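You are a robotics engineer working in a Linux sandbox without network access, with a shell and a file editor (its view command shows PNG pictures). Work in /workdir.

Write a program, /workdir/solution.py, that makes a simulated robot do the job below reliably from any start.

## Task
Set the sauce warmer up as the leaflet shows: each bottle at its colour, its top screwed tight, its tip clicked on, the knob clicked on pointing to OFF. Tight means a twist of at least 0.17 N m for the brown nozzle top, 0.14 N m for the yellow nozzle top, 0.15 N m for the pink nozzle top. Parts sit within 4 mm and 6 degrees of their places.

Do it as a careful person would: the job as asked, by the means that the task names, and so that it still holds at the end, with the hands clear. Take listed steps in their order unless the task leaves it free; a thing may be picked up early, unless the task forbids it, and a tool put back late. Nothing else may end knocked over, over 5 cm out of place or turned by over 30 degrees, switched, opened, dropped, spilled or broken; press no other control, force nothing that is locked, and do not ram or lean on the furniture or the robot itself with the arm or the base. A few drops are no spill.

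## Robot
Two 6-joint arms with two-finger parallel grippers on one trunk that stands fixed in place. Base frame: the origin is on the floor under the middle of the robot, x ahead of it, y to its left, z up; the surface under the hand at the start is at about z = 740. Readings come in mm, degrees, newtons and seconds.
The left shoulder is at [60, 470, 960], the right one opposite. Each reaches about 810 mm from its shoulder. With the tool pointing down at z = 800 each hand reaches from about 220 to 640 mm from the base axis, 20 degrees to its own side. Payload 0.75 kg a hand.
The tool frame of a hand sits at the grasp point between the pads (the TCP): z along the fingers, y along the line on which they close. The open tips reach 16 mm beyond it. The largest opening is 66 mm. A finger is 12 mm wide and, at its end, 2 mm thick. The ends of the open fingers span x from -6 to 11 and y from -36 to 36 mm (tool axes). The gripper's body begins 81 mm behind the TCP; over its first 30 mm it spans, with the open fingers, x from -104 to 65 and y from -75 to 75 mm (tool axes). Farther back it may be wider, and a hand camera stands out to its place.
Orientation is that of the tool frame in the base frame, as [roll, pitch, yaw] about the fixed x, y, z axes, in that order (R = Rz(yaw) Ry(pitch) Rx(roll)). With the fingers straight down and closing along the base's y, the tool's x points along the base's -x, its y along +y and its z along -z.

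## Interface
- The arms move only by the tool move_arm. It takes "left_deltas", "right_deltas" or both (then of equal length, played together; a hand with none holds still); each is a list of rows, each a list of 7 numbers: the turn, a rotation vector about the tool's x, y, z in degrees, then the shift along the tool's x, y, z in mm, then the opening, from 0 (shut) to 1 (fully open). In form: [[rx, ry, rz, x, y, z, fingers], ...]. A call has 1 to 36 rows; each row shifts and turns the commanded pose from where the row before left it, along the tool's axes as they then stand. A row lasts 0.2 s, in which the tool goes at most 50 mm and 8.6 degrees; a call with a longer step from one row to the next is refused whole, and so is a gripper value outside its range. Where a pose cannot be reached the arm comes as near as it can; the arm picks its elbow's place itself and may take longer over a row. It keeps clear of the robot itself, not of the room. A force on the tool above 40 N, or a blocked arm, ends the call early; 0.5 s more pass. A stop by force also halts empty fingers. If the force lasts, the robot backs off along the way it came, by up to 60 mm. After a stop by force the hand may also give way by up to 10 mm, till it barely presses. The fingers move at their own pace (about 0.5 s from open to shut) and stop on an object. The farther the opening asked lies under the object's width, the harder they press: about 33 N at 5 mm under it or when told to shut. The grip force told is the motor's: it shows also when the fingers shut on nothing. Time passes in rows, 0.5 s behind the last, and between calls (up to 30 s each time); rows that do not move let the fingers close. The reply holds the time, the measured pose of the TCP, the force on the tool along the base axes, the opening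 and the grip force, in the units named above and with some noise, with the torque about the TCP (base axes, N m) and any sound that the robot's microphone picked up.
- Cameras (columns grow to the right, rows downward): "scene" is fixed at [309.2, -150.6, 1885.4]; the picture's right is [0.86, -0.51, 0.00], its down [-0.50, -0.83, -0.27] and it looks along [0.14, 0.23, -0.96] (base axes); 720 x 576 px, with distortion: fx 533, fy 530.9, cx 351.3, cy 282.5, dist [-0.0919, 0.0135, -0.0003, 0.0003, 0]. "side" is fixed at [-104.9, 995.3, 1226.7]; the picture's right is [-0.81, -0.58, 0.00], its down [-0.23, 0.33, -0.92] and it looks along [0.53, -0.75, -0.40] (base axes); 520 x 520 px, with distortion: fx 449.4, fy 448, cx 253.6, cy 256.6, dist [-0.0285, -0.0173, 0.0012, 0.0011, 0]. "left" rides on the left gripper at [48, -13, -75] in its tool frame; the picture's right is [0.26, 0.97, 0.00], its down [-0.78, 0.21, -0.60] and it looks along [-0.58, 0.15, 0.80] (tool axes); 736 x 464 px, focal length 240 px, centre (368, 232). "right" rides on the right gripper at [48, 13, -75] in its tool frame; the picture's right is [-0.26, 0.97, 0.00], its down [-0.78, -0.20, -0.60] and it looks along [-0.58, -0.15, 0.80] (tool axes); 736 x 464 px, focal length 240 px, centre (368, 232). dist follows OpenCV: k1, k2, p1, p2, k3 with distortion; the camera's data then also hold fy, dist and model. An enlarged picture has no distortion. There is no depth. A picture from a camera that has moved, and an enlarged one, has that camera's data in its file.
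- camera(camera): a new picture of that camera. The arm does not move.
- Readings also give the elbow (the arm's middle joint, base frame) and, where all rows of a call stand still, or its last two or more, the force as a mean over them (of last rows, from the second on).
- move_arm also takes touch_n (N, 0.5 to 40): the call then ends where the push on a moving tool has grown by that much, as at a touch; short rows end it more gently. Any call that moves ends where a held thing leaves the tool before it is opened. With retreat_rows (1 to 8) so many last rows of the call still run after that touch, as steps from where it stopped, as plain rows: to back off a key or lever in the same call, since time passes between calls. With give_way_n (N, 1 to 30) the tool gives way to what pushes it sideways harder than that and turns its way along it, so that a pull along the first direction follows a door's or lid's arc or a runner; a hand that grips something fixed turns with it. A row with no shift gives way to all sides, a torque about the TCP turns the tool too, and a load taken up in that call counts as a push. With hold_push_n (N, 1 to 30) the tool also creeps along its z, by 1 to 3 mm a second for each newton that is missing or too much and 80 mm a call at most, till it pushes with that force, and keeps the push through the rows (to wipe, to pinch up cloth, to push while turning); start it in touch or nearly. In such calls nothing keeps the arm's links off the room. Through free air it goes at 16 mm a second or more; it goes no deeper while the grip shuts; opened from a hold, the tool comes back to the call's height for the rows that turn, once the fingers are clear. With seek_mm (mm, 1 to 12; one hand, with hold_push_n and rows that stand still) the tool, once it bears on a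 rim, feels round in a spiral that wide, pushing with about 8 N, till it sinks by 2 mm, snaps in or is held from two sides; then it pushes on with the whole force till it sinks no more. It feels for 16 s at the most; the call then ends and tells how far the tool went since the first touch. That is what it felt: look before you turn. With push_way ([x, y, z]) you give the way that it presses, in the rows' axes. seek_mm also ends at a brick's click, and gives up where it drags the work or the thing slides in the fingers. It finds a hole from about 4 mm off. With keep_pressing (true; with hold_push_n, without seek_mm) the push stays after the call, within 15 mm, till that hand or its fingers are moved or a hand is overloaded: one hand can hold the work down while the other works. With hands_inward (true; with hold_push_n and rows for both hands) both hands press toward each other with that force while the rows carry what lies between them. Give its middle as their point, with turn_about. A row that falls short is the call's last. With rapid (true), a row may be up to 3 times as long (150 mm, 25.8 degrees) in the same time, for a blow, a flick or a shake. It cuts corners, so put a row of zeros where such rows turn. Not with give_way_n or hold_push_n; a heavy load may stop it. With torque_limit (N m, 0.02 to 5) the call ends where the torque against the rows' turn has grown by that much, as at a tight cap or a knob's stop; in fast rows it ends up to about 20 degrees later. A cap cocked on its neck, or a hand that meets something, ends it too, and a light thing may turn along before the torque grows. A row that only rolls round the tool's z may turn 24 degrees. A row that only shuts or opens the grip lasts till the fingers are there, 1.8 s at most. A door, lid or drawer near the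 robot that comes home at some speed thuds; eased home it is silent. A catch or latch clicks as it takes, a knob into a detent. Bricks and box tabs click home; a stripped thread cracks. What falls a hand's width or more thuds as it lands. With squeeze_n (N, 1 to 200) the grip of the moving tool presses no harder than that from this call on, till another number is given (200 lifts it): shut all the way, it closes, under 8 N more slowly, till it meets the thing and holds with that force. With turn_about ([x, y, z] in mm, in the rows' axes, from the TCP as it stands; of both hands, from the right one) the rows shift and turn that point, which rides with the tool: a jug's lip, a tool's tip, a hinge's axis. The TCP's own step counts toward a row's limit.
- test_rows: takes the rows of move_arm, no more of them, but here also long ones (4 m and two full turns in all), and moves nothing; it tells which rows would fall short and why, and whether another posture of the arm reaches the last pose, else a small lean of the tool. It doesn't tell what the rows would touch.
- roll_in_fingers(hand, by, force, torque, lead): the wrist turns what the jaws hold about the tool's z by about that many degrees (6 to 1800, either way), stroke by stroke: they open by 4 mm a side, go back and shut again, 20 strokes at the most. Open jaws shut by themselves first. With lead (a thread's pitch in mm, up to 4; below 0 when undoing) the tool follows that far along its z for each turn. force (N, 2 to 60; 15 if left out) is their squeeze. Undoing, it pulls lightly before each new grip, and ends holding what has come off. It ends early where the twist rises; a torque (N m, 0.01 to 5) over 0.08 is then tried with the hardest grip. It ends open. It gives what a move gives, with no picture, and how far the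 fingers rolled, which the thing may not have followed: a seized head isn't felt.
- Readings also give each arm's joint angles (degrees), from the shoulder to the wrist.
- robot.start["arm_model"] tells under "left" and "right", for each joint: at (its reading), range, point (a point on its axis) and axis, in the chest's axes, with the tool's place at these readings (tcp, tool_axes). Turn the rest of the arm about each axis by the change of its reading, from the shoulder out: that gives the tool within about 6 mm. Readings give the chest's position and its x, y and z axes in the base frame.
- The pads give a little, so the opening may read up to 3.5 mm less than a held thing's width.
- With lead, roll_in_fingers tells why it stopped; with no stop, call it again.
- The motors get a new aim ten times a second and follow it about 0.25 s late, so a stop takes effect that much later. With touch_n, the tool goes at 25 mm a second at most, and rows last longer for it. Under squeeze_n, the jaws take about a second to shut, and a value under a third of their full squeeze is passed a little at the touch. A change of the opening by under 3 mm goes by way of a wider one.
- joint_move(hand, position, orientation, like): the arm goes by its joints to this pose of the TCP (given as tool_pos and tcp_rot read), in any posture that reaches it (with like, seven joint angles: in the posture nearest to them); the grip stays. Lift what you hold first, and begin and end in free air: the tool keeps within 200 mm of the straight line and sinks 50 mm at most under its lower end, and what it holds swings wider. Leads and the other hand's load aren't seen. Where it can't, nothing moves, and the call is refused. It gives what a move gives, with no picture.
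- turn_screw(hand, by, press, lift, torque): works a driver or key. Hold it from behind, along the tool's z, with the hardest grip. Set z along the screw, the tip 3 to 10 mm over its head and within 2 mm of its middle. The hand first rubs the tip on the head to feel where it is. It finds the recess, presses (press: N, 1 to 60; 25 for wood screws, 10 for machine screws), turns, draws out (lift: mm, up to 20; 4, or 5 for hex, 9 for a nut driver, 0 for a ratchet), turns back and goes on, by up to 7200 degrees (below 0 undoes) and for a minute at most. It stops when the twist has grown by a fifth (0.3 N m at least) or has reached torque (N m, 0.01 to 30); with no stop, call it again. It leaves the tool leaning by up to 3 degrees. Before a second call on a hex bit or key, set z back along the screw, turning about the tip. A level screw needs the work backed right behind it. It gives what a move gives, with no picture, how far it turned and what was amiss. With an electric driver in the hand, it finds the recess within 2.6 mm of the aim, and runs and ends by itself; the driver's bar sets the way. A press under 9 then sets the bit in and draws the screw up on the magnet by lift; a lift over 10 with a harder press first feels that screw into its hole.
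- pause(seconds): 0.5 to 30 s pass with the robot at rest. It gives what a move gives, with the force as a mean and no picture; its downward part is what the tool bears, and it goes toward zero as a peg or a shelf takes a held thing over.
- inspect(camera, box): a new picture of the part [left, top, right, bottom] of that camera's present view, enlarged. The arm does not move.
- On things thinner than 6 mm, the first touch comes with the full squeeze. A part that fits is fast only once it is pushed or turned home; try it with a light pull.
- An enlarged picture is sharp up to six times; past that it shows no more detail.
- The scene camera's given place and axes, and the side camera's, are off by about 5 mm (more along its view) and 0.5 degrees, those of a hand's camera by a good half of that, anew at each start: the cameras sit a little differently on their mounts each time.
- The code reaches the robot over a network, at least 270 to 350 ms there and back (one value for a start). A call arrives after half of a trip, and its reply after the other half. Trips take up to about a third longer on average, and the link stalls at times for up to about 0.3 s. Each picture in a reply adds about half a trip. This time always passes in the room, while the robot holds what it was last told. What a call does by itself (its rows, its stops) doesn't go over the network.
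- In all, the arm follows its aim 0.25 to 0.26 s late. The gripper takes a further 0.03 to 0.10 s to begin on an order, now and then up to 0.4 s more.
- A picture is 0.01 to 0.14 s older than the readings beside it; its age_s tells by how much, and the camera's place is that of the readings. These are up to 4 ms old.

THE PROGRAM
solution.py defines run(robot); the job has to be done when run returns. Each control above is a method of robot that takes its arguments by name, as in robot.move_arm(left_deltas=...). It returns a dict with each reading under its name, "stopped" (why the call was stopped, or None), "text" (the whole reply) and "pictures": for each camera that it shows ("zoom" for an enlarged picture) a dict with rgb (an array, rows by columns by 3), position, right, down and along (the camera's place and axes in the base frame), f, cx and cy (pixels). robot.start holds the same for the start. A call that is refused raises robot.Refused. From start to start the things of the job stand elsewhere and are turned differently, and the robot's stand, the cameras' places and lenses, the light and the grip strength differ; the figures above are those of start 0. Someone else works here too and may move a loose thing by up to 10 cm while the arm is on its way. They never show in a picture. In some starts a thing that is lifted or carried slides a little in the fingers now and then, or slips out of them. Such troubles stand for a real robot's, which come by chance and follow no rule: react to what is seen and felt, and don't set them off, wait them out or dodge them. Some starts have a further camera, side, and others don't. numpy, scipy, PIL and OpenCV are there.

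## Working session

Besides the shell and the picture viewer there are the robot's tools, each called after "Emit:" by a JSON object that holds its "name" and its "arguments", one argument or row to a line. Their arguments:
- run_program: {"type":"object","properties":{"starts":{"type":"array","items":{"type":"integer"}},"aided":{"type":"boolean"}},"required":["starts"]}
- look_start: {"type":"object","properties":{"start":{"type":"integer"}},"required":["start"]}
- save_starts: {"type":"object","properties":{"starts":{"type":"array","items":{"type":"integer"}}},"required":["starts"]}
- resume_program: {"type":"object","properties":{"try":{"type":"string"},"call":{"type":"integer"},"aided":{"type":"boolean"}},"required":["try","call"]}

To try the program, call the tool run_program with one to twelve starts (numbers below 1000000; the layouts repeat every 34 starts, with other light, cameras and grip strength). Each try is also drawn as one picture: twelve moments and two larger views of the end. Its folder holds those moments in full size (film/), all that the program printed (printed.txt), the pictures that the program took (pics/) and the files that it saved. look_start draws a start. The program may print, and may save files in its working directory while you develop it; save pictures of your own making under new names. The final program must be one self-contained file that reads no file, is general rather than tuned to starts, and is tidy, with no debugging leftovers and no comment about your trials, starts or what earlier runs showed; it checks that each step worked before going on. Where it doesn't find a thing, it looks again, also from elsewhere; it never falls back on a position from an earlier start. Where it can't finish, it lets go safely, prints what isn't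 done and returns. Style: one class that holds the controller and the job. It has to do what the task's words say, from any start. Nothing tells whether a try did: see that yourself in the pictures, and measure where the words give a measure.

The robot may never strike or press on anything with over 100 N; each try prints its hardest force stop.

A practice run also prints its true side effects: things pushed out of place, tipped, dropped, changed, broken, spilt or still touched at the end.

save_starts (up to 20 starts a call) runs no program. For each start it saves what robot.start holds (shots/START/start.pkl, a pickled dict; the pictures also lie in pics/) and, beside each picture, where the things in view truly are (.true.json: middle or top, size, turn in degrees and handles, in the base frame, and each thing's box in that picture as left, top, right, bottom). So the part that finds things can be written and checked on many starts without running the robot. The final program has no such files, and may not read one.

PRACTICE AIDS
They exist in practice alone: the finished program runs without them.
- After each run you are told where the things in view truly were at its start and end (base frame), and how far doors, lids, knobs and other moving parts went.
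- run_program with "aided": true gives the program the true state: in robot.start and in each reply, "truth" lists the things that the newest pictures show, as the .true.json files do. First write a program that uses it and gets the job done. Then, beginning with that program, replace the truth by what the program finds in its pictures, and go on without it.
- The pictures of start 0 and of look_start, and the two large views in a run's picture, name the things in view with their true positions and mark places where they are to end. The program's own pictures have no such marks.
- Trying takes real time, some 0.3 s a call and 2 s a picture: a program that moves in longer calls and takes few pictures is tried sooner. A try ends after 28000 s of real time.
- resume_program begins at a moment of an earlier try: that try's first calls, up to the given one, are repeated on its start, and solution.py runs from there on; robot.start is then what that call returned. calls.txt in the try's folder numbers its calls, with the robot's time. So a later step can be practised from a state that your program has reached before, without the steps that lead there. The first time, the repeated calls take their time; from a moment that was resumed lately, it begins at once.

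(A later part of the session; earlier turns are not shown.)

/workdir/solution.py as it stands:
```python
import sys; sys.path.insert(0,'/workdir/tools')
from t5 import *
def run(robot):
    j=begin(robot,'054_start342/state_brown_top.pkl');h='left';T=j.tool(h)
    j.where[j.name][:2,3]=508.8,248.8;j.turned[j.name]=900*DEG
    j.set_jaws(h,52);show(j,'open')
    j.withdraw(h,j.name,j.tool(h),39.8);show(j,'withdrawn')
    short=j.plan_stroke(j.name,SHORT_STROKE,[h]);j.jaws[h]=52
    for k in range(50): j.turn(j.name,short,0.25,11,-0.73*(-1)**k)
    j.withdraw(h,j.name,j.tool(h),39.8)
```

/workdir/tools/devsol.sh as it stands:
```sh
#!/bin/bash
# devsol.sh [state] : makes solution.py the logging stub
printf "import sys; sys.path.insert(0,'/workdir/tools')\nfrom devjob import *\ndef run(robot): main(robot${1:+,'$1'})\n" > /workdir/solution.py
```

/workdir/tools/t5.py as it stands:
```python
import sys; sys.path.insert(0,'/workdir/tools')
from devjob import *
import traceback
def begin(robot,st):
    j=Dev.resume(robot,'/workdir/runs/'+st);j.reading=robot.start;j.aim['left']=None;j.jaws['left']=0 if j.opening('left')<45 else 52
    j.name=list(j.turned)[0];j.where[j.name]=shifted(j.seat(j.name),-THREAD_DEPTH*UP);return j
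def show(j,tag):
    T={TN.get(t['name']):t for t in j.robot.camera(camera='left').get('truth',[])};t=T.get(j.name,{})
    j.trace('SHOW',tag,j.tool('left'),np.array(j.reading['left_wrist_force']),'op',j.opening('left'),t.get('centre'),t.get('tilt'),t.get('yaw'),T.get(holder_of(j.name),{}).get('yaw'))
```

```bash
cd /workdir && cat src/e_ctrl.py; cat tools/devjob.py; cat tools/tr.sh; cat tools/scr.py
```

```text
from d_see import *  #DEV


# ----------------------------------------------------------------------------------------------
# The controller and the job
# ----------------------------------------------------------------------------------------------
MOST_EXTRA = np.radians([0.4, 1.5, 1.2, 0.6, 0.8, 0.6])
YIELD = np.radians([0.4, 0.4, 0.3, 3.4, 1.4, 0]) / 1000      # a joint's give under 1 N mm
STAND_FRONT, STAND_TOP, WALL = 180.0, 835.0, 850.0
TABLE_AREA, TABLE_MARGIN = ((225, 800), (-560, 800)), 45.0
PARK = {"left": pose([270, 520, 1090], tool_down(0)), "right": pose([270, -470, 1090], tool_down(0))}
TUCKED = pose([225, -190, 1110], tool_down(55 * DEG))
PARTS = (["pan", "plate"] + [f"{colour} {kind}" for kind in ("bottle", "top", "tip")
                             for colour in COLOURS] + ["knob"])
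LOOK_GAP = {"pan": 22, "plate": 25, "bottle": 20, "top": 70, "tip": 45, "knob": 50}
TRIALS = [rot_z(k * 137.5 * DEG)[:, 0] * 1.1 * math.sqrt(k) for k in range(6)]
SPIRAL = np.array([rot_z(k * 45 * DEG)[:, 0] * (1 + k / 8) for k in range(64)]).reshape(4, 16, 3)
LONG_STROKE, SHORT_STROKE = np.linspace(-140, 140, 36) * DEG, np.linspace(-20, 20, 11) * DEG
LEANS = [0 * UP] + [rot_z(k * 60 * DEG)[:, 0] * 11 * DEG for k in range(6)]
STROKE_OPENING = 52.0
CRAMPED = 50.0                                               # the cost of a pose with hardly any room
SURE = 0.5                                                   # the share of edges met in a sure fit

# The pan's way into the well: turns (degrees) that dip one corner, and shifts toward that corner.
CORNER_FIRST = np.array([(9, 3.5, 0, -7, -7, 5), (9, 3.5, 0, -7, -7, -8), (9, 3.5, 0, 6, -7, -9),
                         (9, 0, 0, 1.5, -7, -12), (9, 0, 0, 0, 8, -11), (0, 0, 0, -1, 7, -15),
                         (0, 0, 0, -1, 2, -18)])


class SauceWarmerJob:
    """Finds the parts, corrects the arms' readings by what the cameras see, and assembles."""

    def __init__(self, robot):
        self.robot = robot
        self.reading = robot.start
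        self.white = {camera: white_of(p) for camera, p in robot.start["pictures"].items()}
        self.offsets = {hand: np.zeros(6) for hand in HANDS}        # true less read joint angles
        self.mounts = {camera: np.zeros(6) for camera in HANDS + ("scene",)}
        self.aim = {hand: None for hand in HANDS}                   # the commanded pose, if known
        self.ways = {hand: np.zeros(6) for hand in HANDS}           # how each joint last turned
        self.extra = {hand: np.zeros((2, 6)) for hand in HANDS}     # lag learnt, back and forth
        self.jaws = {hand: FULL_OPENING for hand in HANDS}          # the opening asked for
        self.where = {}                                             # part: its pose
        self.held = {}                                              # hand: (part, pose in the tool)
        self.fallen = {}                                            # part astray: its last pose
        self.heard = ""                                             # the sounds since last cleared
        self.table = None                                           # corners of its usable top
        self.holes = {}                                             # colour: its hole, from -1 to 1
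        self.missed = []                                            # (part, place where it wasn't)
        self.fitted = []                                            # parts in the warmer
        self.turned = {}                                            # top not yet tight: its turn
        self.home = None                                            # the warmer's place, while aside
        self.retrying = False

    # ------------------------------------------------------------------ readings and plain moves
    def joints(self, hand):
        """The arm's true joint angles."""
        read = np.radians(self.reading[hand + "_joint angles"])[[0, 1, 3, 4, 5, 6]]
        read *= [-1, 1, 1, -1, 1, -1] if hand == "left" else 1
        J = jacobian(hand, read)[:3]
        miss = self.reading[hand + "_tool_pos"] - forward(hand, read)[:3, 3]
        return read + J.T @ np.linalg.solve(J @ J.T + 1e3 * np.eye(3), miss) + self.offsets[hand]

    def tool(self, hand):
        return forward(hand, self.joints(hand))

    def carried(self, hand):
        """The pose of the part in the hand."""
        return self.tool(hand) @ self.held[hand][1]

    def opening(self, hand):
        return self.reading[hand + "_opening"]

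    def command(self, hand, q, push=0.0, aside=0.0):
        """The pose to command for true joint angles and a downward push (N), with a share of it
        across the arm too: the joints sag, trail by their friction and give under the load."""
        _, axes, points = forward(hand, q, True)
        out = np.linalg.norm((points[3] - points[0])[:2])
        sag = np.radians([0, -0.003 * out, -0.25, 0, 0, 0])
        friction = np.radians([0.1, 0.2 + 0.0018 * out, 0.35, 0.1, 0.18, 0.18])
        ways, (back, forth) = self.ways[hand], self.extra[hand]
        lag = sag + ways * friction + ((1 - ways) * back + (1 + ways) * forth) / 2
        loads = push * (aside * axes[1] - UP) @ jacobian(hand, q)[:3]
        return forward(hand, q - self.offsets[hand] + lag + YIELD * loads)

    def relax(self, hand):
        """Commands the pose that holds the arm where it is, which ends any push."""
        self.ways[hand][:] = 0
        aim = self.command(hand, self.joints(hand))
        angles = Rotation.from_matrix(aim[:3, :3]).as_euler("xyz", degrees=True)
        try:
            self.reading = self.robot.joint_move(hand=hand, position=aim[:3, 3].tolist(),
                                                 orientation=angles.tolist(),
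                                                 like=self.reading[hand + "_joint angles"])
            self.aim[hand] = aim
        except self.robot.Refused as refusal:  #DEV
            self.trace("   NOTE relax refused", refusal)  #DEV
#KEEP        except self.robot.Refused:
            if self.aim[hand] is None:
                self.aim[hand] = forward(hand, self.joints(hand) - self.offsets[hand])

    def lose(self, hand):
        """Notes that the held part has slipped out of the fingers, and where."""
        name, grip = self.held.pop(hand)
        self.aim[hand] = None
        if name == "housing":
            self.where[name] = self.tool(hand) @ grip
        else:
            self.fallen[name] = self.tool(hand) @ grip
        self.trace("LOST", name, self.tool(hand) @ grip)  #DEV
        raise RuntimeError(f"the {name} slipped out of the {hand} hand")

    def send(self, hand, steps, **options):
        """Plays steps (a turn in degrees and a shift, in the tool's axes); tells why it stopped."""
        rows = [[float(v) for v in step] + [self.jaws[hand] / FULL_OPENING] for step in steps]
        for first in range(0, len(rows), 36):
            self.reading = self.robot.move_arm(**{hand + "_deltas": rows[first:first + 36]}, **options)
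            self.heard += " ".join(line for line in self.reading["text"].splitlines()
                                   if line.startswith("heard"))
            self.noted(hand)  #DEV
            if self.reading["stopped"]:
                break
        if "left the tool" in (self.reading["stopped"] or "") and hand in self.held:
            self.lose(hand)
        if self.reading["stopped"] or "out of reach" in self.reading["text"]:
            self.aim[hand] = None
        elif self.aim[hand] is not None:
            for row in rows:
                self.aim[hand] = self.aim[hand] @ pose(row[3:6], rot(np.radians(row[:3])))
        return self.reading["stopped"]

    def follow(self, hand, path, rest=2, learn=0.0, push=0.0, aside=0.0, since=None, **options):
        """Moves through joint angles, a row each, from the present ones or those of `since`;
        `learn` takes that share of the miss to heart."""
        if self.aim[hand] is None:
            self.relax(hand)
        before, aim, steps = self.joints(hand) if since is None else since, self.aim[hand], []
        for q, force in zip(path, np.broadcast_to(push, len(path))):
            turning = np.clip(np.abs(q - before) / (0.04 * DEG) - 0.5, 0, 1)
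            self.ways[hand] += (np.sign(q - before) - self.ways[hand]) * turning
            step = inv(aim) @ self.command(hand, q, force, aside)
            turn, shift = rotvec(step[:3, :3]), step[:3, 3]
            count = int(max(np.linalg.norm(turn) / (8.5 * DEG), np.linalg.norm(shift) / 49)) + 1
            steps += [np.r_[turn / DEG, rot(-turn * k / count) @ shift] / count for k in range(count)]
            before, aim = q, aim @ step
        stopped = self.send(hand, steps + [np.zeros(6)] * rest, **options)
        if self.aim[hand] is not None:
            shares = np.clip(1 + np.outer((-1, 1), self.ways[hand]), 0, 1)
            self.extra[hand] = np.clip(self.extra[hand] + learn * shares * (before - self.joints(hand)),
                                       -MOST_EXTRA, MOST_EXTRA)
        return stopped

    def set_jaws(self, hand, opening, **options):
        self.jaws[hand] = min(opening, FULL_OPENING)
        self.send(hand, np.zeros((3, 6)), **options)

    @staticmethod
    def straight(hand, start, goal, count):
        """Joint angles along the straight line between two poses (None where out of reach)."""
        turn = rotvec(start[:3, :3].T @ goal[:3, :3])
        return [inverse(hand, pose(start[:3, 3] + s * (goal[:3, 3] - start[:3, 3]),
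                                   start[:3, :3] @ rot(s * turn)))
                for s in np.arange(1, count + 1) / count]

    def glide(self, hand, goal, pace=12.0, **options):
        """Moves the tool straight to a pose, `pace` mm a row."""
        start = self.tool(hand)
        step = inv(start) @ goal
        length = max(np.linalg.norm(step[:3, 3]), 150 * np.linalg.norm(rotvec(step[:3, :3])))
        path = self.straight(hand, start, goal, int(length / pace) + 1)
        stopped = self.follow(hand, [q for q in path if q is not None], **options)
        if stopped:
            raise RuntimeError(f"the {hand} arm was {stopped}")

    def settle(self, hand, goal, within=0.7, height=2.0, tries=5):
        """Corrects the tool's pose until it reads right, leaving small errors to the light joints.
        After so many tries it grows less particular."""
        for slack in [1] * tries + [1.4, 1.7, 2, 2.5, 3, 4]:
            q = self.joints(hand)
            now = forward(hand, q)
            miss = np.r_[goal[:3, 3] - now[:3, 3], rotvec(goal[:3, :3] @ now[:3, :3].T)]
            self.trace("settle", miss[:3], miss[3:] / DEG)  #DEV
            level_right = max(abs(miss[2]) / height, np.linalg.norm(miss[3:]) / DEG / (0.6 + within / 2)) < slack
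            if level_right and np.linalg.norm(miss[:2]) < within * slack:
                return
            weights = np.r_[3, 3, 0.6, [2 / DEG] * 3]
            moving = [0, 3, 4, 5] if level_right and np.linalg.norm(miss[:2]) < 2.5 else list(range(6))
            J = jacobian(hand, q)[:, moving] * weights[:, None]
            q[moving] += np.linalg.solve(J.T @ J + np.eye(len(moving)) * (0.3 / DEG) ** 2,
                                         J.T @ (miss * weights))
            if self.follow(hand, [q], learn=0.7 / slack):
                return

    # ------------------------------------------------------------------ clear paths
    def reach(self, hand, T, bend=28.0):
        """Joint angles for a pose that lies well within the arm's range, else None."""
        q = inverse(hand, T)
        if q is None or q[2] - UPPER_BEND < bend * DEG or q[4] < 14 * DEG:
            return None
        read = q - self.offsets[hand]
        return q if np.all((read > JOINT_LOW) & (read < JOINT_HIGH)) else None

    def arm_balls(self, hand, q, opening, load=None):
        """Balls round the arm, the hand and its load (a part and its pose in the tool)."""
        T, _, points = forward(hand, q, True)
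        balls = hand_balls(opening)
        if load:
            body = shape_of(load[0])
            skin = apply(load[1], np.vstack([body.corners[::2], body.edges[::4, :3]]))
            balls = np.vstack([balls, np.c_[skin, np.ones(len(skin))]])
        forearm = points[2] + np.outer(np.linspace(0, 0.9, 7), points[3] - points[2])
        return np.vstack([np.c_[apply(T, balls[:, :3]), balls[:, 3]], np.c_[forearm, np.full(7, 34)]])

    def clearance(self, balls, ignore=(), where=None):
        """The least gap between balls and the things round them, the table's top aside."""
        points, radii = balls[:, :3], balls[:, 3]
        gap = np.min(np.minimum(np.maximum(points[:, 0] - STAND_FRONT, points[:, 2] - STAND_TOP),
                                WALL - points[:, 0]) - radii)
        for name, T in (where or self.where).items():
            if name not in ignore:
                body = shape_of(name)
                local = (points - T[:3, 3]) @ T[:3, :3]
                near = np.linalg.norm(local - body.middle, axis=1) - radii - body.bound < min(gap, 60)
                if near.any():
                    gap = min(gap, np.min(distance(body, local[near]) - radii[near]))
        return min(gap, 60.0)

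    def raised(self, hand, T, height):
        """The pose lifted to a height, and drawn in toward the shoulder as far as that needs."""
        inward = unit((SHOULDER[hand] - T[:3, 3]) * [1, 1, 0])
        for pull in range(0, 300, 10):
            lifted = shifted(T, UP * max(height - T[2, 3], 0) + inward * pull)
            if height <= T[2, 3] or self.reach(hand, lifted, 20) is not None:
                return lifted
        return T

    def route(self, hand, goal):
        """Joint angles up, across and down to the goal, no higher than it takes to keep clear."""
        if inverse(hand, goal) is None:
            raise RuntimeError(f"the {hand} arm doesn't reach so far")
        start = self.tool(hand)
        opening = max(self.jaws[hand], self.opening(hand))

        def gap_at(q):
            balls = self.arm_balls(hand, q, opening, self.held.get(hand))
            return min(self.clearance(balls), np.min(balls[:, 2] - balls[:, 3]) - TABLE + 12)

        ends = [(T[:3, 3], gap_at(q)) for T, q in ((start, self.joints(hand)),
                                                   (goal, inverse(hand, goal)))]
        best = (-np.inf, None)
        for height in np.arange(min(start[2, 3], goal[2, 3]), 1200, 30):
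            first, last = self.raised(hand, start, height), self.raised(hand, goal, height)
            up, down = (self.straight(hand, a, b, int(np.linalg.norm((a - b)[:3, 3]) / 15) + 1)
                        for a, b in ((start, first), (last, goal)))
            if any(q is None for q in up + down):
                continue
            across = inverse(hand, last) - up[-1]
            count = int(np.max(np.abs(across) * [600, 600, 400, 200, 200, 120]) / 15) + 1
            path = up + [up[-1] + across * k / count for k in range(1, count + 1)] + down
            worst = 0.0
            for q in path:
                at = forward(hand, q)[:3, 3]
                wanted = min([25.0] + [min(gap, 8) - 1 + 0.3 * np.linalg.norm((at - end)[:2])
                                       for end, gap in ends])
                worst = min(worst, gap_at(q) - wanted)
                if worst <= best[0]:
                    break
            best = max(best, (worst, path), key=lambda pair: pair[0])
            if worst >= 0:
                break
        if best[0] < -15:
            raise RuntimeError(f"the {hand} arm has no clear way")
        return np.array([self.joints(hand)] + best[1])

    def travel(self, hand, goal, pace=42.0):
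        """Takes the tool to a pose by a clear route, starting and stopping gently."""
        other = HANDS[hand == "left"]
        if goal is not PARK[hand] and np.linalg.norm((self.tool(other) - PARK[other])[:3, 3]) > 60:
            self.travel(other, PARK[other])
        path = self.route(hand, goal)
        poses = [forward(hand, q) for q in path]
        rows = np.cumsum([0] + [max(np.linalg.norm((a - b)[:3, 3]) / pace, 1e-6,
                                    np.linalg.norm(rotvec(a[:3, :3].T @ b[:3, :3])) / (8.2 * DEG))
                                for a, b in zip(poses, poses[1:])])
        count = math.ceil(rows[-1]) + 3
        speeds = np.minimum(1, np.minimum(np.arange(1, count + 1) / 3, np.arange(count, 0, -1) / 4) ** 1.3)
        times = np.cumsum(speeds) / speeds.sum() * rows[-1]
        stopped = self.follow(hand, np.array([np.interp(times, rows, angles) for angles in path.T]).T)
        if stopped:
            raise RuntimeError(f"the {hand} arm was {stopped}")
import sys; sys.path.insert(0,'/workdir/tools')
from dev import *
import glob,importlib,os
M=importlib.import_module(os.path.basename(sorted(glob.glob('/workdir/src/[a-z]_*.py'))[-1])[:-3])
globals().update({k:v for k,v in vars(M).items() if not k.startswith('__') and k!='run'})
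np.set_printoptions(precision=1,suppress=True,linewidth=250)
TN={'warmer housing':'housing','water pan':'pan','bottle plate':'plate','thermostat knob':'knob','leaflet':'leaflet'}
for c in COLOURS: TN.update({c+' squeeze bottle':c+' bottle',c+' nozzle top':c+' top',c+' tip cap':c+' tip'})
def fmt(a):
    if isinstance(a,np.ndarray):
        if a.shape==(4,4): return '<%.1f %.1f %.1f y%.1f t%.1f>'%(*a[:3,3],yaw_of(a)/DEG,math.acos(min(1,abs(a[2,2])))/DEG)
        return '['+' '.join('%.*f'%(2 if abs(a).max()<1.5 else 1,x) for x in a.ravel())+']' if a.size else '[]'
    return '%.2f'%a if isinstance(a,(float,np.floating)) else str(a)
class Dev(SauceWarmerJob):
    def trace(s,*a): print('%4d %6.1f'%(getattr(s.robot,'n',0),s.reading['clock']),*map(fmt,a),flush=True,file=open('trace.txt','a') if os.getcwd()!='/workdir' else None)
    def shown(s,view,name,fit,T0=None,spread=None,blockers=()):
        im=np.clip(view.image[...,::-1],0,255).astype(np.uint8).copy()
        im=(255*(im/max(np.percentile(im,99),1)).clip(0,1)**0.7).astype(np.uint8)
        if hasattr(fit,'seen'):
            for p,w in zip(project(view,apply(fit.pose,fit.seen.points)),fit.weights):
                cv2.circle(im,(int(p[0]*16),int(p[1]*16)),24,(0,int(255*w),int(255*(1-w))),-1,cv2.LINE_AA,4)
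        cv2.putText(im,'%.2f %.2f'%(fit.support,fit.share),(4,im.shape[0]-8),0,0.7,(255,255,0),2)
        d='fits' if os.getcwd()!='/workdir' else 'view/fits'
        os.makedirs(d,exist_ok=True);cv2.imwrite('%s/%04d_%s.jpg'%(d,getattr(s.robot,'n',0),name.replace(' ','_')),im)
        v={k:x for k,x in vars(view).items() if k not in('layers','image','free')}
        pickle.dump(dict(view=v,png=cv2.imencode('.png',np.clip(view.image*s.white[view.camera]+.5,0,255).astype(np.uint8))[1],white=s.white[view.camera],name=name,T0=T0,spread=spread,blockers=blockers,pose=fit.pose,support=fit.support,eye=s.eye(view)),open('%s/%04d_%s.pkl'%(d,getattr(s.robot,'n',0),name.replace(' ','_')),'wb'))
    def noted(s,h):
        known=('clock','left_','right_','chest','left joints','right joints','stops so far')
        x=[l[:200] for l in s.reading['text'].split('\n') if not l.startswith(known)]
        if x: s.trace('   NOTE',*x)
    def rep(s,t,h='left'):
        r=s.reading;T=s.tool(h)
        known=('clock','left_','right_','chest','left joints','right joints')
        s.trace(t,T,'F',np.array(r.get(h+'_mean force',r[h+'_wrist_force'])),'Mz %.3f'%(T[:3,2]@r[h+'_torque']),'op',s.opening(h),r[h+'_gripper_force'])
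    def true(s,*names,cam='side'):
        r=s.robot.camera(camera=cam);T={TN.get(t['name'],t['name']):t for t in r.get('truth',[])}
        s.trace('      TRUE',*['%s %s y%s t%s'%(n,T[n]['centre'],T[n]['yaw'],T[n]['tilt']) for n in names if n in T]);return T
    def failed(s):
        import traceback;s.trace('FAILED',' < '.join('%s:%d'%(f.name,f.lineno) for f in traceback.extract_tb(sys.exc_info()[2])[::-1]),sys.exc_info()[1]);s.save('failed%d'%s.robot.n)
    def thread(s,name):
        if 'truth' not in s.robot.r.start: return
        T={TN.get(t['name']):t for t in s.robot.camera(camera='left').get('truth',[])}
        if name in T and holder_of(name) in T:
            a=T[holder_of(name)]['yaw']-T[name]['yaw'];z=vars(s).setdefault('zero',{}).setdefault(name,a)
            s.trace('      THREAD %.0f bottle yaw %.0f'%((a-z+30)%360-30,T[holder_of(name)]['yaw']),T[name]['centre'],T[name]['tilt'],*(['H',*T['housing']['centre'][:2],T['housing']['yaw']] if 'housing' in T else []))
    def candidate(s,*a): pass
    def keep(s,name,views,area,last):
        if os.getcwd()=='/workdir': return
        V=[{**{k:x for k,x in vars(v).items() if k not in('layers','image','free')},'png':cv2.imencode('.png',np.clip(v.image*s.white[v.camera]+.5,0,255).astype(np.uint8))[1]} for v in views]
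        T=s.true(name,cam=views[-1].camera) if 'truth' in s.robot.r.start else {}
        pickle.dump(({k:v for k,v in vars(s).items() if k not in('robot','views')},name,V,area,last,T.get(name)),open('spot_%04d.pkl'%s.robot.n,'wb'))
    def save(s,tag):
        pickle.dump(({k:v for k,v in vars(s).items() if k not in('robot','views')},s.robot.n,s.robot.start),open(f'state_{tag}.pkl'.replace(' ','_'),'wb'));s.trace('SAVED',tag)
    @classmethod
    def resume(c,robot,path):
        d,n,st=pickle.load(open(path,'rb'));s=c(SimpleNamespace(start=st));vars(s).update(d);s.robot=Log(robot);s.robot.n=n;s.robot.start=st
        s.retrying='failed' in path;print('resumed',path,robot.start.get('clock'),s.reading['clock']);return s
    def compare(s,things):
        out=[]
        for t in things:
            n=TN[t['name']]
            if n not in s.where: out.append(n+' MISSING');continue
            T=s.where[n];b=shape_of(n);d=apply(T,b.middle)-t['centre']
            out.append(n[:2]+n.split()[-1][:3]+'(%.0f,%.0f'%tuple(d[:2])+(',%.0fd'%(wrap(yaw_of(T)-t['yaw']*DEG,b.period)/DEG) if b.period else '')+')')
        print('ERR',*out)

def main(robot,state=None):
    import traceback
    j=Dev.resume(robot,'/workdir/runs/'+state) if state else Dev(Log(robot));t=time.time()
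    try: j.work()
    except Exception as e:
        j.trace('FAILED',traceback.format_exc());print('FAILED',repr(e)[:200])
    print('fitted',len(j.fitted),'real %.0f cpu %.0f'%(time.time()-t,time.process_time()))
#!/bin/bash
# tr.sh RUN from to [exclude-regex]
awk -v a=${2:-0} -v b=${3:-99999} '$1+0>=a && $1+0<=b' /workdir/runs/$1/trace.txt | grep -Ev "${4:-search|settle|NOTE out}" | sed -E 's/^ *([0-9]+) +[0-9.]+ +/\1 /; s/NOTE stopped in row ([0-9]+) \(\w+ hand\): (.{18}).*/STOP \1 \2/; s/ op (\S+) .*/ op \1/' | cut -c1-170
import sys,re
for run in sys.argv[1:]:
    print('==',run);out=''
    for l in open(f'/workdir/runs/{run}/trace.txt'):
        w=l.split()
        if ' stroke ' in l: print(out);out='%s %s n%s,%s %s %s:'%(w[0],w[3][0],w[4],w[5],w[-6][:-1],w[-1][:-1])
        elif w[2]=='pressed': out+=' (%.0f)'%float(re.search(r'F \[(.*?)\]',l)[1].split()[2])
        elif 'NOTE stopped' in l and out: out+=' %s%s'%('T' if 'torque' in l else 'F' if 'force' in l else '?',re.search(r'row (\d+)',l)[1])
        elif w[2]=='turned': out+=' %s/p%s/m%.0f/f%.0f'%(w[3],w[5],-100*float(re.search(r'Mz (\S+)',l)[1]),float(re.search(r'F \[(.*?)\]',l)[1].split()[2]))
        elif 'THREAD' in l and out: out+='=%s |'%w[3]
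        elif 'SAVED tight' in l or 'FAILED' in l: print(out,' '.join(w[2:4]));out=''
```

```bash
cd /workdir && tools/devsol.sh && cat solution.py && cp -r src /tmp/src_058
```

```text
import sys; sys.path.insert(0,'/workdir/tools')
from devjob import *
def run(robot): main(robot)
```

Emit:
{"name": "run_program", "arguments": {
  "starts": [401,405,409,413,417,421],
  "aided": true
}}

```text
start 401: the program ran to its end; ended at 1595 s after 763 calls; force stops 0; side effects: none; picture: runs/058_start401/film.png
truly, at the start (base frame, mm): warmer housing middle [432.0, 193.0, 788.0], turned -176.0 degrees; water pan middle [628.0, 524.0, 782.0], turned -21.0 degrees; bottle plate middle [397.0, 483.0, 757.0], turned -80.0 degrees; brown squeeze bottle middle [683.0, -301.0, 814.0], turned -89.0 degrees; yellow squeeze bottle middle [477.0, 37.0, 814.0], turned 2.0 degrees; pink squeeze bottle middle [674.0, -147.0, 814.0], turned 29.0 degrees; brown nozzle top middle [453.0, -99.0, 761.0], turned 128.0 degrees; brown tip cap middle [314.0, -158.0, 749.0], turned 46.0 degrees; yellow nozzle top middle [554.0, -224.0, 761.0], turned 88.0 degrees; yellow tip cap middle [320.0, -53.0, 749.0], turned -40.0 degrees; pink nozzle top middle [358.0, -291.0, 761.0], turned 64.0 degrees; pink tip cap middle [598.0, -136.0, 749.0], turned 151.0 degrees; thermostat knob middle [362.0, 44.0, 753.0], turned 156.0 degrees
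truly, at the end (base frame, mm): warmer housing middle [432.0, 193.0, 788.0], turned -176.0 degrees; water pan middle [464.0, 189.0, 802.0], turned 4.0 degrees; bottle plate middle [463.0, 188.0, 851.0], turned -176.0 degrees; brown squeeze bottle middle [534.0, 193.0, 838.0], turned 178.0 degrees; yellow squeeze bottle middle [463.0, 189.0, 838.0], turned -153.0 degrees; pink squeeze bottle middle [392.0, 184.0, 838.0], turned -76.0 degrees; brown nozzle top middle [534.0, 193.0, 921.0], turned 64.0 degrees; brown tip cap middle [534.0, 193.0, 942.0], turned 94.0 degrees; yellow nozzle top middle [463.0, 189.0, 921.0], turned 51.0 degrees; yellow tip cap middle [463.0, 189.0, 942.0], turned -22.0 degrees; pink nozzle top middle [392.0, 184.0, 921.0], turned 14.0 degrees; pink tip cap middle [392.0, 184.0, 942.0], turned -146.0 degrees; thermostat knob middle [314.0, 180.0, 840.0], turned -177.0 degrees
fitted 12 real 1959 cpu 123

start 405: the program ran to its end; ended at 1912 s after 938 calls; force stops 0; side effects: none; picture: runs/058_start405/film.png
truly, at the start (base frame, mm): warmer housing middle [470.0, 90.0, 788.0], turned -90.0 degrees; water pan middle [583.0, 496.0, 782.0], turned -150.0 degrees; bottle plate middle [357.0, 467.0, 757.0], turned -101.0 degrees; brown squeeze bottle middle [604.0, -354.0, 814.0], turned 177.0 degrees; yellow squeeze bottle middle [571.0, -126.0, 814.0], turned -99.0 degrees; pink squeeze bottle middle [560.0, -241.0, 814.0], turned -89.0 degrees; brown nozzle top middle [317.0, -51.0, 761.0], turned -31.0 degrees; brown tip cap middle [565.0, 59.0, 749.0], turned 66.0 degrees; yellow nozzle top middle [418.0, -133.0, 761.0], turned -36.0 degrees; yellow tip cap middle [289.0, -186.0, 749.0], turned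 170.0 degrees; pink nozzle top middle [392.0, -341.0, 761.0], turned -57.0 degrees; pink tip cap middle [578.0, -41.0, 749.0], turned -179.0 degrees; thermostat knob middle [312.0, 61.0, 753.0], turned 120.0 degrees; leaflet middle [723.0, 1.0, 873.0], turned -87.0 degrees
truly, at the end (base frame, mm): warmer housing middle [469.0, 88.0, 788.0], turned -91.0 degrees; water pan middle [474.0, 119.0, 802.0], turned 89.0 degrees; bottle plate middle [473.0, 119.0, 851.0], turned -91.0 degrees; brown squeeze bottle middle [475.0, 190.0, 838.0], turned 65.0 degrees; yellow squeeze bottle middle [473.0, 120.0, 838.0], turned 105.0 degrees; pink squeeze bottle middle [470.0, 49.0, 838.0], turned -2.0 degrees; brown nozzle top middle [475.0, 190.0, 921.0], turned 110.0 degrees; brown tip cap middle [475.0, 190.0, 942.0], turned 33.0 degrees; yellow nozzle top middle [473.0, 120.0, 921.0], turned 58.0 degrees; yellow tip cap middle [473.0, 120.0, 942.0], turned 153.0 degrees; pink nozzle top middle [470.0, 49.0, 921.0], turned 62.0 degrees; pink tip cap middle [470.0, 49.0, 942.0], turned -45.0 degrees; thermostat knob middle [472.0, -31.0, 840.0], turned -92.0 degrees
fitted 12 real 2245 cpu 160

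start 409: the program ran to its end; ended at 1584 s after 778 calls; force stops 0; side effects: none; picture: runs/058_start409/film.png
truly, at the start (base frame, mm): warmer housing middle [455.0, 212.0, 788.0], turned -86.0 degrees; water pan middle [540.0, 530.0, 782.0], turned -102.0 degrees; bottle plate middle [294.0, 458.0, 757.0], turned -95.0 degrees; brown squeeze bottle middle [558.0, -172.0, 814.0], turned 110.0 degrees; yellow squeeze bottle middle [495.0, -72.0, 814.0], turned -124.0 degrees; pink squeeze bottle middle [578.0, -79.0, 814.0], turned 104.0 degrees; brown nozzle top middle [408.0, -35.0, 761.0], turned -121.0 degrees; brown tip cap middle [529.0, 18.0, 749.0], turned 100.0 degrees; yellow nozzle top middle [380.0, -115.0, 761.0], turned -171.0 degrees; yellow tip cap middle [268.0, -95.0, 749.0], turned 46.0 degrees; pink nozzle top middle [399.0, -197.0, 761.0], turned 162.0 degrees; pink tip cap middle [278.0, 112.0, 749.0], turned 165.0 degrees; thermostat knob middle [343.0, 110.0, 753.0], turned -83.0 degrees
truly, at the end (base frame, mm): warmer housing middle [455.0, 212.0, 788.0], turned -86.0 degrees; water pan middle [458.0, 244.0, 802.0], turned 94.0 degrees; bottle plate middle [458.0, 243.0, 851.0], turned -86.0 degrees; brown squeeze bottle middle [453.0, 314.0, 838.0], turned -147.0 degrees; yellow squeeze bottle middle [458.0, 244.0, 838.0], turned 132.0 degrees; pink squeeze bottle middle [462.0, 172.0, 838.0], turned -39.0 degrees; brown nozzle top middle [453.0, 314.0, 921.0], turned -14.0 degrees; brown tip cap middle [453.0, 314.0, 942.0], turned 119.0 degrees; yellow nozzle top middle [458.0, 244.0, 921.0], turned 40.0 degrees; yellow tip cap middle [458.0, 244.0, 942.0], turned 95.0 degrees; pink nozzle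 top middle [462.0, 172.0, 921.0], turned -57.0 degrees; pink tip cap middle [462.0, 172.0, 942.0], turned 139.0 degrees; thermostat knob middle [469.0, 94.0, 840.0], turned -86.0 degrees
fitted 12 real 1930 cpu 109

start 413: the program ran to its end; ended at 1646 s after 808 calls; force stops 0; side effects: none; picture: runs/058_start413/film.png
truly, at the start (base frame, mm): warmer housing middle [437.0, 103.0, 788.0], turned -98.0 degrees; water pan middle [596.0, 457.0, 782.0], turned -45.0 degrees; bottle plate middle [407.0, 450.0, 757.0], turned -86.0 degrees; brown squeeze bottle middle [560.0, -301.0, 814.0], turned 57.0 degrees; yellow squeeze bottle middle [465.0, -111.0, 814.0], turned -116.0 degrees; pink squeeze bottle middle [553.0, -210.0, 814.0], turned 99.0 degrees; brown nozzle top middle [270.0, -3.0, 761.0], turned -57.0 degrees; brown tip cap middle [308.0, -180.0, 749.0], turned -63.0 degrees; yellow nozzle top middle [403.0, -248.0, 761.0], turned -85.0 degrees; yellow tip cap middle [418.0, -421.0, 749.0], turned -120.0 degrees; pink nozzle top middle [375.0, -176.0, 761.0], turned 99.0 degrees; pink tip cap middle [303.0, 69.0, 749.0], turned 120.0 degrees; thermostat knob middle [288.0, -72.0, 753.0], turned 172.0 degrees; leaflet middle [664.0, 83.0, 873.0], turned -93.0 degrees
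truly, at the end (base frame, mm): warmer housing middle [437.0, 103.0, 788.0], turned -98.0 degrees; water pan middle [445.0, 133.0, 802.0], turned -98.0 degrees; bottle plate middle [446.0, 133.0, 851.0], turned -97.0 degrees; brown squeeze bottle middle [454.0, 204.0, 838.0], turned -122.0 degrees; yellow squeeze bottle middle [445.0, 134.0, 838.0], turned 92.0 degrees; pink squeeze bottle middle [437.0, 64.0, 838.0], turned -78.0 degrees; brown nozzle top middle [454.0, 204.0, 921.0], turned 68.0 degrees; brown tip cap middle [454.0, 204.0, 942.0], turned -117.0 degrees; yellow nozzle top middle [445.0, 134.0, 921.0], turned 57.0 degrees; yellow tip cap middle [445.0, 134.0, 942.0], turned -127.0 degrees; pink nozzle top middle [437.0, 64.0, 921.0], turned -149.0 degrees; pink tip cap middle [437.0, 64.0, 942.0], turned 111.0 degrees; thermostat knob middle [426.0, -16.0, 840.0], turned -97.0 degrees
fitted 12 real 2038 cpu 143

start 417: the program ran to its end; ended at 1530 s after 755 calls; force stops 0; side effects: none; picture: runs/058_start417/film.png
truly, at the start (base frame, mm): warmer housing middle [503.0, 218.0, 788.0], turned -88.0 degrees; water pan middle [614.0, 560.0, 782.0], turned 136.0 degrees; bottle plate middle [411.0, 514.0, 757.0], turned -88.0 degrees; brown squeeze bottle middle [650.0, -147.0, 814.0], turned 15.0 degrees; yellow squeeze bottle middle [439.0, -18.0, 814.0], turned -161.0 degrees; pink squeeze bottle middle [548.0, -95.0, 814.0], turned 57.0 degrees; brown nozzle top middle [349.0, 88.0, 761.0], turned -7.0 degrees; brown tip cap middle [334.0, 163.0, 749.0], turned 141.0 degrees; yellow nozzle top middle [369.0, -112.0, 761.0], turned 25.0 degrees; yellow tip cap middle [332.0, -4.0, 749.0], turned -158.0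 degrees; pink nozzle top middle [462.0, -314.0, 761.0], turned -177.0 degrees; pink tip cap middle [510.0, -15.0, 749.0], turned 56.0 degrees; thermostat knob middle [267.0, 158.0, 753.0], turned 95.0 degrees; leaflet middle [723.0, 170.0, 873.0], turned -88.0 degrees
truly, at the end (base frame, mm): warmer housing middle [503.0, 217.0, 788.0], turned -88.0 degrees; water pan middle [506.0, 249.0, 802.0], turned 92.0 degrees; bottle plate middle [506.0, 248.0, 851.0], turned -88.0 degrees; brown squeeze bottle middle [503.0, 320.0, 838.0], turned -152.0 degrees; yellow squeeze bottle middle [505.0, 249.0, 838.0], turned 30.0 degrees; pink squeeze bottle middle [508.0, 176.0, 838.0], turned -102.0 degrees; brown nozzle top middle [503.0, 320.0, 921.0], turned 156.0 degrees; brown tip cap middle [503.0, 320.0, 942.0], turned 156.0 degrees; yellow nozzle top middle [505.0, 249.0, 921.0], turned -140.0 degrees; yellow tip cap middle [505.0, 249.0, 942.0], turned -172.0 degrees; pink nozzle top middle [508.0, 176.0, 921.0], turned 72.0 degrees; pink tip cap middle [508.0, 176.0, 942.0], turned 26.0 degrees; thermostat knob middle [511.0, 99.0, 840.0], turned -88.0 degrees
Trouble: the pan slipped out of the left hand.
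fitted 12 real 1793 cpu 113

start 421: the program ran to its end; ended at 1610 s after 811 calls; force stops 0; side effects: none; picture: runs/058_start421/film.png
truly, at the start (base frame, mm): warmer housing middle [546.0, 208.0, 788.0], turned -78.0 degrees; water pan middle [663.0, 528.0, 782.0], turned -44.0 degrees; bottle plate middle [448.0, 517.0, 757.0], turned -82.0 degrees; brown squeeze bottle middle [682.0, -220.0, 814.0], turned -21.0 degrees; yellow squeeze bottle middle [672.0, -13.0, 814.0], turned -78.0 degrees; pink squeeze bottle middle [706.0, -135.0, 814.0], turned 66.0 degrees; brown nozzle top middle [475.0, -46.0, 761.0], turned -66.0 degrees; brown tip cap middle [465.0, -173.0, 749.0], turned 83.0 degrees; yellow nozzle top middle [549.0, -156.0, 761.0], turned -10.0 degrees; yellow tip cap middle [341.0, -83.0, 749.0], turned -164.0 degrees; pink nozzle top middle [556.0, -234.0, 761.0], turned 141.0 degrees; pink tip cap middle [372.0, 312.0, 749.0], turned -178.0 degrees; thermostat knob middle [367.0, 160.0, 753.0], turned 99.0 degrees
truly, at the end (base frame, mm): warmer housing middle [546.0, 208.0, 788.0], turned -78.0 degrees; water pan middle [544.0, 239.0, 802.0], turned -78.0 degrees; bottle plate middle [544.0, 238.0, 851.0], turned -79.0 degrees; brown squeeze bottle middle [530.0, 309.0, 838.0], turned -160.0 degrees; yellow squeeze bottle middle [545.0, 238.0, 838.0], turned 108.0 degrees; pink squeeze bottle middle [556.0, 169.0, 838.0], turned 128.0 degrees; brown nozzle top middle [530.0, 309.0, 921.0], turned 118.0 degrees; brown tip cap middle [530.0, 309.0, 942.0], turned 140.0 degrees; yellow nozzle top middle [545.0, 238.0, 921.0], turned -159.0 degrees; yellow tip cap middle [545.0, 238.0, 942.0], turned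 -138.0 degrees; pink nozzle top middle [556.0, 169.0, 921.0], turned -105.0 degrees; pink tip cap middle [556.0, 169.0, 942.0], turned 149.0 degrees; thermostat knob middle [575.0, 92.0, 840.0], turned -79.0 degrees
fitted 12 real 1888 cpu 115
```

```bash
cd /workdir; grep -H "FAILED\|LOST\|CLINGS\|crack" runs/058_*/trace.txt | cut -c1-220; for s in 401 405 409 413 417 421; do echo == $s; grep -A12 "centred" runs/058_start$s/trace.txt | grep "centred\|THREAD" | cut -c1-170; done
```

```text
runs/058_start417/trace.txt:  53  145.5 LOST pan <603.8 553.8 915.2 y136.5 t2.9>
runs/058_start417/trace.txt:  53  145.5 FAILED lose:111 < send:124 < follow:146 < travel:288 < place:245 < assemble:384 < work:420 the pan slipped out of the left hand
== 401
 335  721.5 centred [-0.6  0.9  0. ] [0.8 0.2 0.7] <534.0 194.3 920.8 y169.8 t0.3> F [-1.5 1.6 2.8] Mz 0.021 op 38.50 32.30
 342  730.4       THREAD 0 bottle yaw 177 [537.0, 197.0, 921.0] 0 H 432.00 193.00 -176.00
 464  992.7 centred [-0.1 -0.2  0. ] [0.2 0.4 0.6] <461.5 190.6 920.7 y165.1 t0.1> F [7.4 -5.0 -1.2] Mz 0.010 op 38.50 32.90
 471 1001.6       THREAD 0 bottle yaw -152 [468.0, 192.0, 921.0] 0 H 432.00 193.00 -176.00
 595 1279.2 centred [0.5 1.5 0. ] [-0.4  0.4 -0.9] <393.4 183.4 920.0 y159.1 t0.1> F [9.2 -9.0 0.1] Mz -0.020 op 38.70 32.80
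 602 1289.5       THREAD 0 bottle yaw -76 [392.0, 184.0, 921.0] 0 H 432.00 193.00 -176.00
== 405
 416  884.4 centred [-1.1  0.3  0. ] [-0.3 -0.2  1.6] <466.8 190.8 922.6 y165.5 t0.2> F [7.2 -4.5 0.1] Mz 0.040 op 38.90 23.80
 423  893.5       THREAD 0 bottle yaw 61 [477.0, 189.0, 921.0] 1 H 469.00 88.00 -91.00
 557 1178.4 centred [-0.6  1.4  0. ] [-0.7  0.2 -0.4] <468.4 117.5 920.6 y159.5 t0.1> F [-1.6 1.1 3.1] Mz -0.020 op 38.70 23.80
 564 1187.1       THREAD 1 bottle yaw 104 [475.0, 122.0, 921.0] 0 H 469.00 88.00 -91.00
 742 1535.1 centred [-0.4  0.9  0. ] [-0.1 -0.4  0.2] <463.9 48.4 921.8 y153.7 t8.5> F [19.6 -22.3 2.2] Mz -0.027 op 39.20 24.00
 751 1546.4       THREAD 0 bottle yaw -2 [474.0, 49.0, 922.0] 2 H 469.00 88.00 -91.00
== 409
 369  785.4 centred [-0.6 -1.6  0. ] [-0.4  0.3 -1. ] <456.9 313.6 919.9 y178.8 t0.1> F [12.7 -4.3 -0.6] Mz 0.010 op 39.10 32.60
 376  794.4       THREAD -1 bottle yaw -147 [452.0, 312.0, 921.0] 0 H 455.00 212.00 -86.00
 474 1002.1 centred [0.5 1.9 0. ] [-0.2 -0.1  0.7] <461.4 241.2 921.1 y169.8 t0.0> F [-11.8 6.2 0.7] Mz -0.000 op 38.60 32.50
 481 1011.1       THREAD 0 bottle yaw 134 [458.0, 242.0, 921.0] 0 H 455.00 212.00 -86.00
 613 1286.6 centred [-0.7  2.1  0. ] [ 0.2 -0.   0.4] <468.8 169.7 920.4 y163.6 t0.1> F [14.4 -10.0 -0.4] Mz 0.000 op 38.90 33.30
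 620 1295.9       THREAD 0 bottle yaw -39 [464.0, 171.0, 921.0] 0 H 455.00 212.00 -86.00
== 413
 327  701.7 centred [0.1 0.1 0. ] [ 0.3  0.2 -0.8] <454.8 203.3 920.4 y165.9 t0.2> F [-10.7 8.7 -0.0] Mz 0.060 op 38.50 33.50
 334  710.7       THREAD 1 bottle yaw -120 [457.0, 206.0, 921.0] 0 H 437.00 103.00 -98.00
 473  993.4 centred [-0.3  0.1  0. ] [ 0.4  0.2 -0.1] <447.2 132.4 921.1 y158.7 t0.2> F [12.5 -11.9 1.2] Mz -0.041 op 38.50 33.10
 480 1002.1       THREAD 0 bottle yaw 92 [446.0, 132.0, 921.0] 0 H 437.00 103.00 -98.00
 625 1293.4 centred [-1.4  0.7  0. ] [-0.9  0.5  2.4] <432.7 65.2 923.8 y153.2 t0.1> F [5.2 -6.1 0.1] Mz -0.010 op 38.80 32.80
 632 1302.3       THREAD 0 bottle yaw -77 [436.0, 61.0, 921.0] 0 H 437.00 103.00 -98.00
== 417
 347  734.6 centred [-1.1  2.5  0. ] [-0.3  0.4  0.2] <504.8 319.5 920.9 y-179.2 t0.0> F [5.7 -1.3 -0.2] Mz 0.060 op 38.60 20.70
 354  743.3       THREAD 0 bottle yaw -151 [507.0, 318.0, 921.0] 0 H 503.00 218.00 -88.00
 460  968.8 centred [-1.6  3.7  0. ] [ 0.3 -1.   1.9] <506.6 246.8 922.5 y173.2 t0.2> F [4.3 -2.3 -0.0] Mz 0.042 op 39.00 20.50
 467  977.9       THREAD 0 bottle yaw 31 [506.0, 249.0, 922.0] 2 H 503.00 218.00 -88.00
 587 1228.7 centred [-0.1 -0.1  0. ] [ 0.2 -0.3  1.2] <506.3 177.0 921.7 y166.5 t0.2> F [8.2 -5.5 0.1] Mz -0.050 op 39.00 21.10
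 594 1237.8       THREAD 1 bottle yaw -102 [508.0, 175.0, 921.0] 0 H 503.00 217.00 -88.00
== 421
 341  718.5 centred [ 0.5 -2.3  0. ] [ 0.4 -0.2  0.1] <528.2 312.8 921.3 y-177.9 t0.3> F [5.7 -2.3 8.2] Mz -0.057 op 39.20 32.80
 348  727.5       THREAD 0 bottle yaw -160 [529.0, 306.0, 921.0] 0 H 546.00 208.00 -78.00
 467  973.5 centred [-1.1  0.4  0. ] [ 0.2 -0.  -0.8] <539.7 242.6 920.4 y174.7 t0.1> F [21.1 -10.2 0.9] Mz 0.000 op 38.50 32.60
 474  982.2       THREAD 0 bottle yaw 108 [544.0, 237.0, 921.0] 1 H 546.00 208.00 -78.00
 647 1318.0 centred [0.5 2.  0. ] [ 0.   0.5 -1.1] <557.0 173.0 920.3 y168.5 t3.9> F [-6.2 4.1 2.8] Mz -0.024 op 38.90 33.00
 654 1326.8       THREAD 0 bottle yaw 128 [557.0, 168.0, 921.0] 0 H 546.00 208.00 -78.00
```

```bash
cd /workdir && python3 tools/scr.py 058_start401 058_start405 058_start409 058_start413 058_start417 058_start421 | sed -E 's/\([-0-9]+\)//g; s#/m[-0-9]+/f[-0-9]+##g' | cut -c1-260
```

```text
== 058_start401

253 l n36,11 t0.0 t0.0:=0 |  280/p5=272 |  560/p5=181 |  840/p5=-20 |  T5 856/p11=-5 |  896/p11=0 |  T3 900/p12=0 |  T4 912/p12=0 |=0 | SAVED tight

387 l n36,11 t0.0 t0.0:=0 |  280/p5=278 |  560/p5=194 |  840/p5=-14 |  T3 848/p11=-7 |  888/p11=0 |  T3 892/p12=0 |  T4 904/p12=0 |=0 | SAVED tight

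525 l n36,11 t0.0 t0.0:=0 |  280/p5=262 |  560/p5=168 |  840/p5=-16 |  T10 876/p11=0 |  T6 896/p11=-1 |  T7 916/p11=-1 |=0 | SAVED tight
== 058_start405

342 l n36,11 t0.0 t0.0:=0 |  280/p5=271 |  560/p5=182 |  840/p5=-20 |  T5 852/p11=-8 |  T10 888/p11=0 |  T4 900/p11=0 |=0 | SAVED tight

478 l n36,11 t0.0 t0.0:=0 |  280/p5=276 |  560/p5=193 |  840/p5=-15 |  T4 848/p11=-6 |  888/p11=1 |  T3 892/p12=1 |  T4 904/p12=1 |=1 | SAVED tight

621 l n16,11 t12.0 t8.0:=0 |  120/p5=107 |  240/p5=217 |  360/p5=317 |  480/p5=62 |  600/p5=166 |  720/p5=271 |  840/p5=-21 |  960/p5=-21 |  T10 996/p11=0 |  T6 1012/p11=0 |  T4 1024/p11=0 |=0 | SAVED tight
== 058_start409

284 l n36,11 t0.0 t0.0:=0 |  280/p5=272 |  560/p5=188 |  840/p5=-14 |  T10 876/p11=0 |  916/p11=0 |  T7 936/p12=0 |  976/p12=0 |  T3 984/p12=0 |=-1 | SAVED tight

400 l n36,11 t0.0 t0.0:=0 |  280/p5=274 |  560/p5=191 |  840/p5=-17 |  T7 856/p11=-1 |  T4 864/p11=-1 |  T3 872/p11=-1 |=0 | SAVED tight

539 l n36,11 t0.0 t0.0:=0 |  280/p5=267 |  560/p5=183 |  840/p5=-12 |  T3 848/p11=-6 |  T9 876/p11=0 |  T4 888/p11=1 |=0 | SAVED tight
== 058_start413

248 l n36,11 t0.0 t0.0:=0 |  280/p5=275 |  560/p5=192 |  840/p5=-18 |  T5 856/p11=-8 |  896/p11=1 |  T3 900/p12=0 |  T3 908/p12=1 |=1 | SAVED tight

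396 l n36,11 t0.0 t0.0:=0 |  280/p5=277 |  560/p5=192 |  840/p5=-14 |  T7 856/p11=0 |  T3 860/p11=0 |  T3 864/p11=-1 |=0 | SAVED tight

530 l n36,11 t0.0 t0.0:=0 |  280/p5=273 |  560/p5=188 |  840/p5=-17 |  T3 844/p11=-11 |  884/p11=0 |  T3 884/p12=0 |  924/p12=0 |  T3 924/p12=0 |=0 | SAVED tight
== 058_start417
 FAILED lose:111

275 l n36,11 t0.0 t0.0:=0 |  280/p5=272 |  560/p5=186 |  840/p5=-19 |  T4 852/p11=-11 |  T7 876/p11=-1 |  T8 896/p11=-1 |=0 | SAVED tight

386 l n36,11 t0.0 t0.0:=0 |  280/p5=277 |  560/p5=190 |  840/p5=-13 |  T7 860/p11=0 |  T3 864/p11=0 |  T4 872/p11=0 |=0 | SAVED tight

514 l n36,11 t0.0 t0.0:=0 |  280/p5=278 |  560/p5=192 |  840/p5=-14 |  T6 856/p11=-4 |  T5 868/p11=1 |  T4 876/p11=1 |=1 | SAVED tight
== 058_start421

268 l n36,11 t0.0 t0.0:=0 |  280/p5=276 |  560/p5=182 |  840/p5=-19 |  T10 876/p11=1 |  T4 888/p11=0 |  T4 896/p11=1 |=0 | SAVED tight

394 l n36,11 t0.0 t0.0:=0 |  280/p5=275 |  560/p5=192 |  840/p5=-16 |  T4 852/p11=-7 |  T8 880/p11=0 |  T3 884/p11=0 |=0 | SAVED tight

526 l n16,11 t8.0 t4.0:=0 |  120/p5=113 |  240/p5=220 |  360/p5=319 |  480/p5=72 |  600/p5=183 |  720/p5=297 |  840/p5=-22 |  960/p5=-20 |  T10 996/p11=0 |  T5 1008/p11=0 |  T3 1012/p11=1 |=0 | SAVED tight
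```

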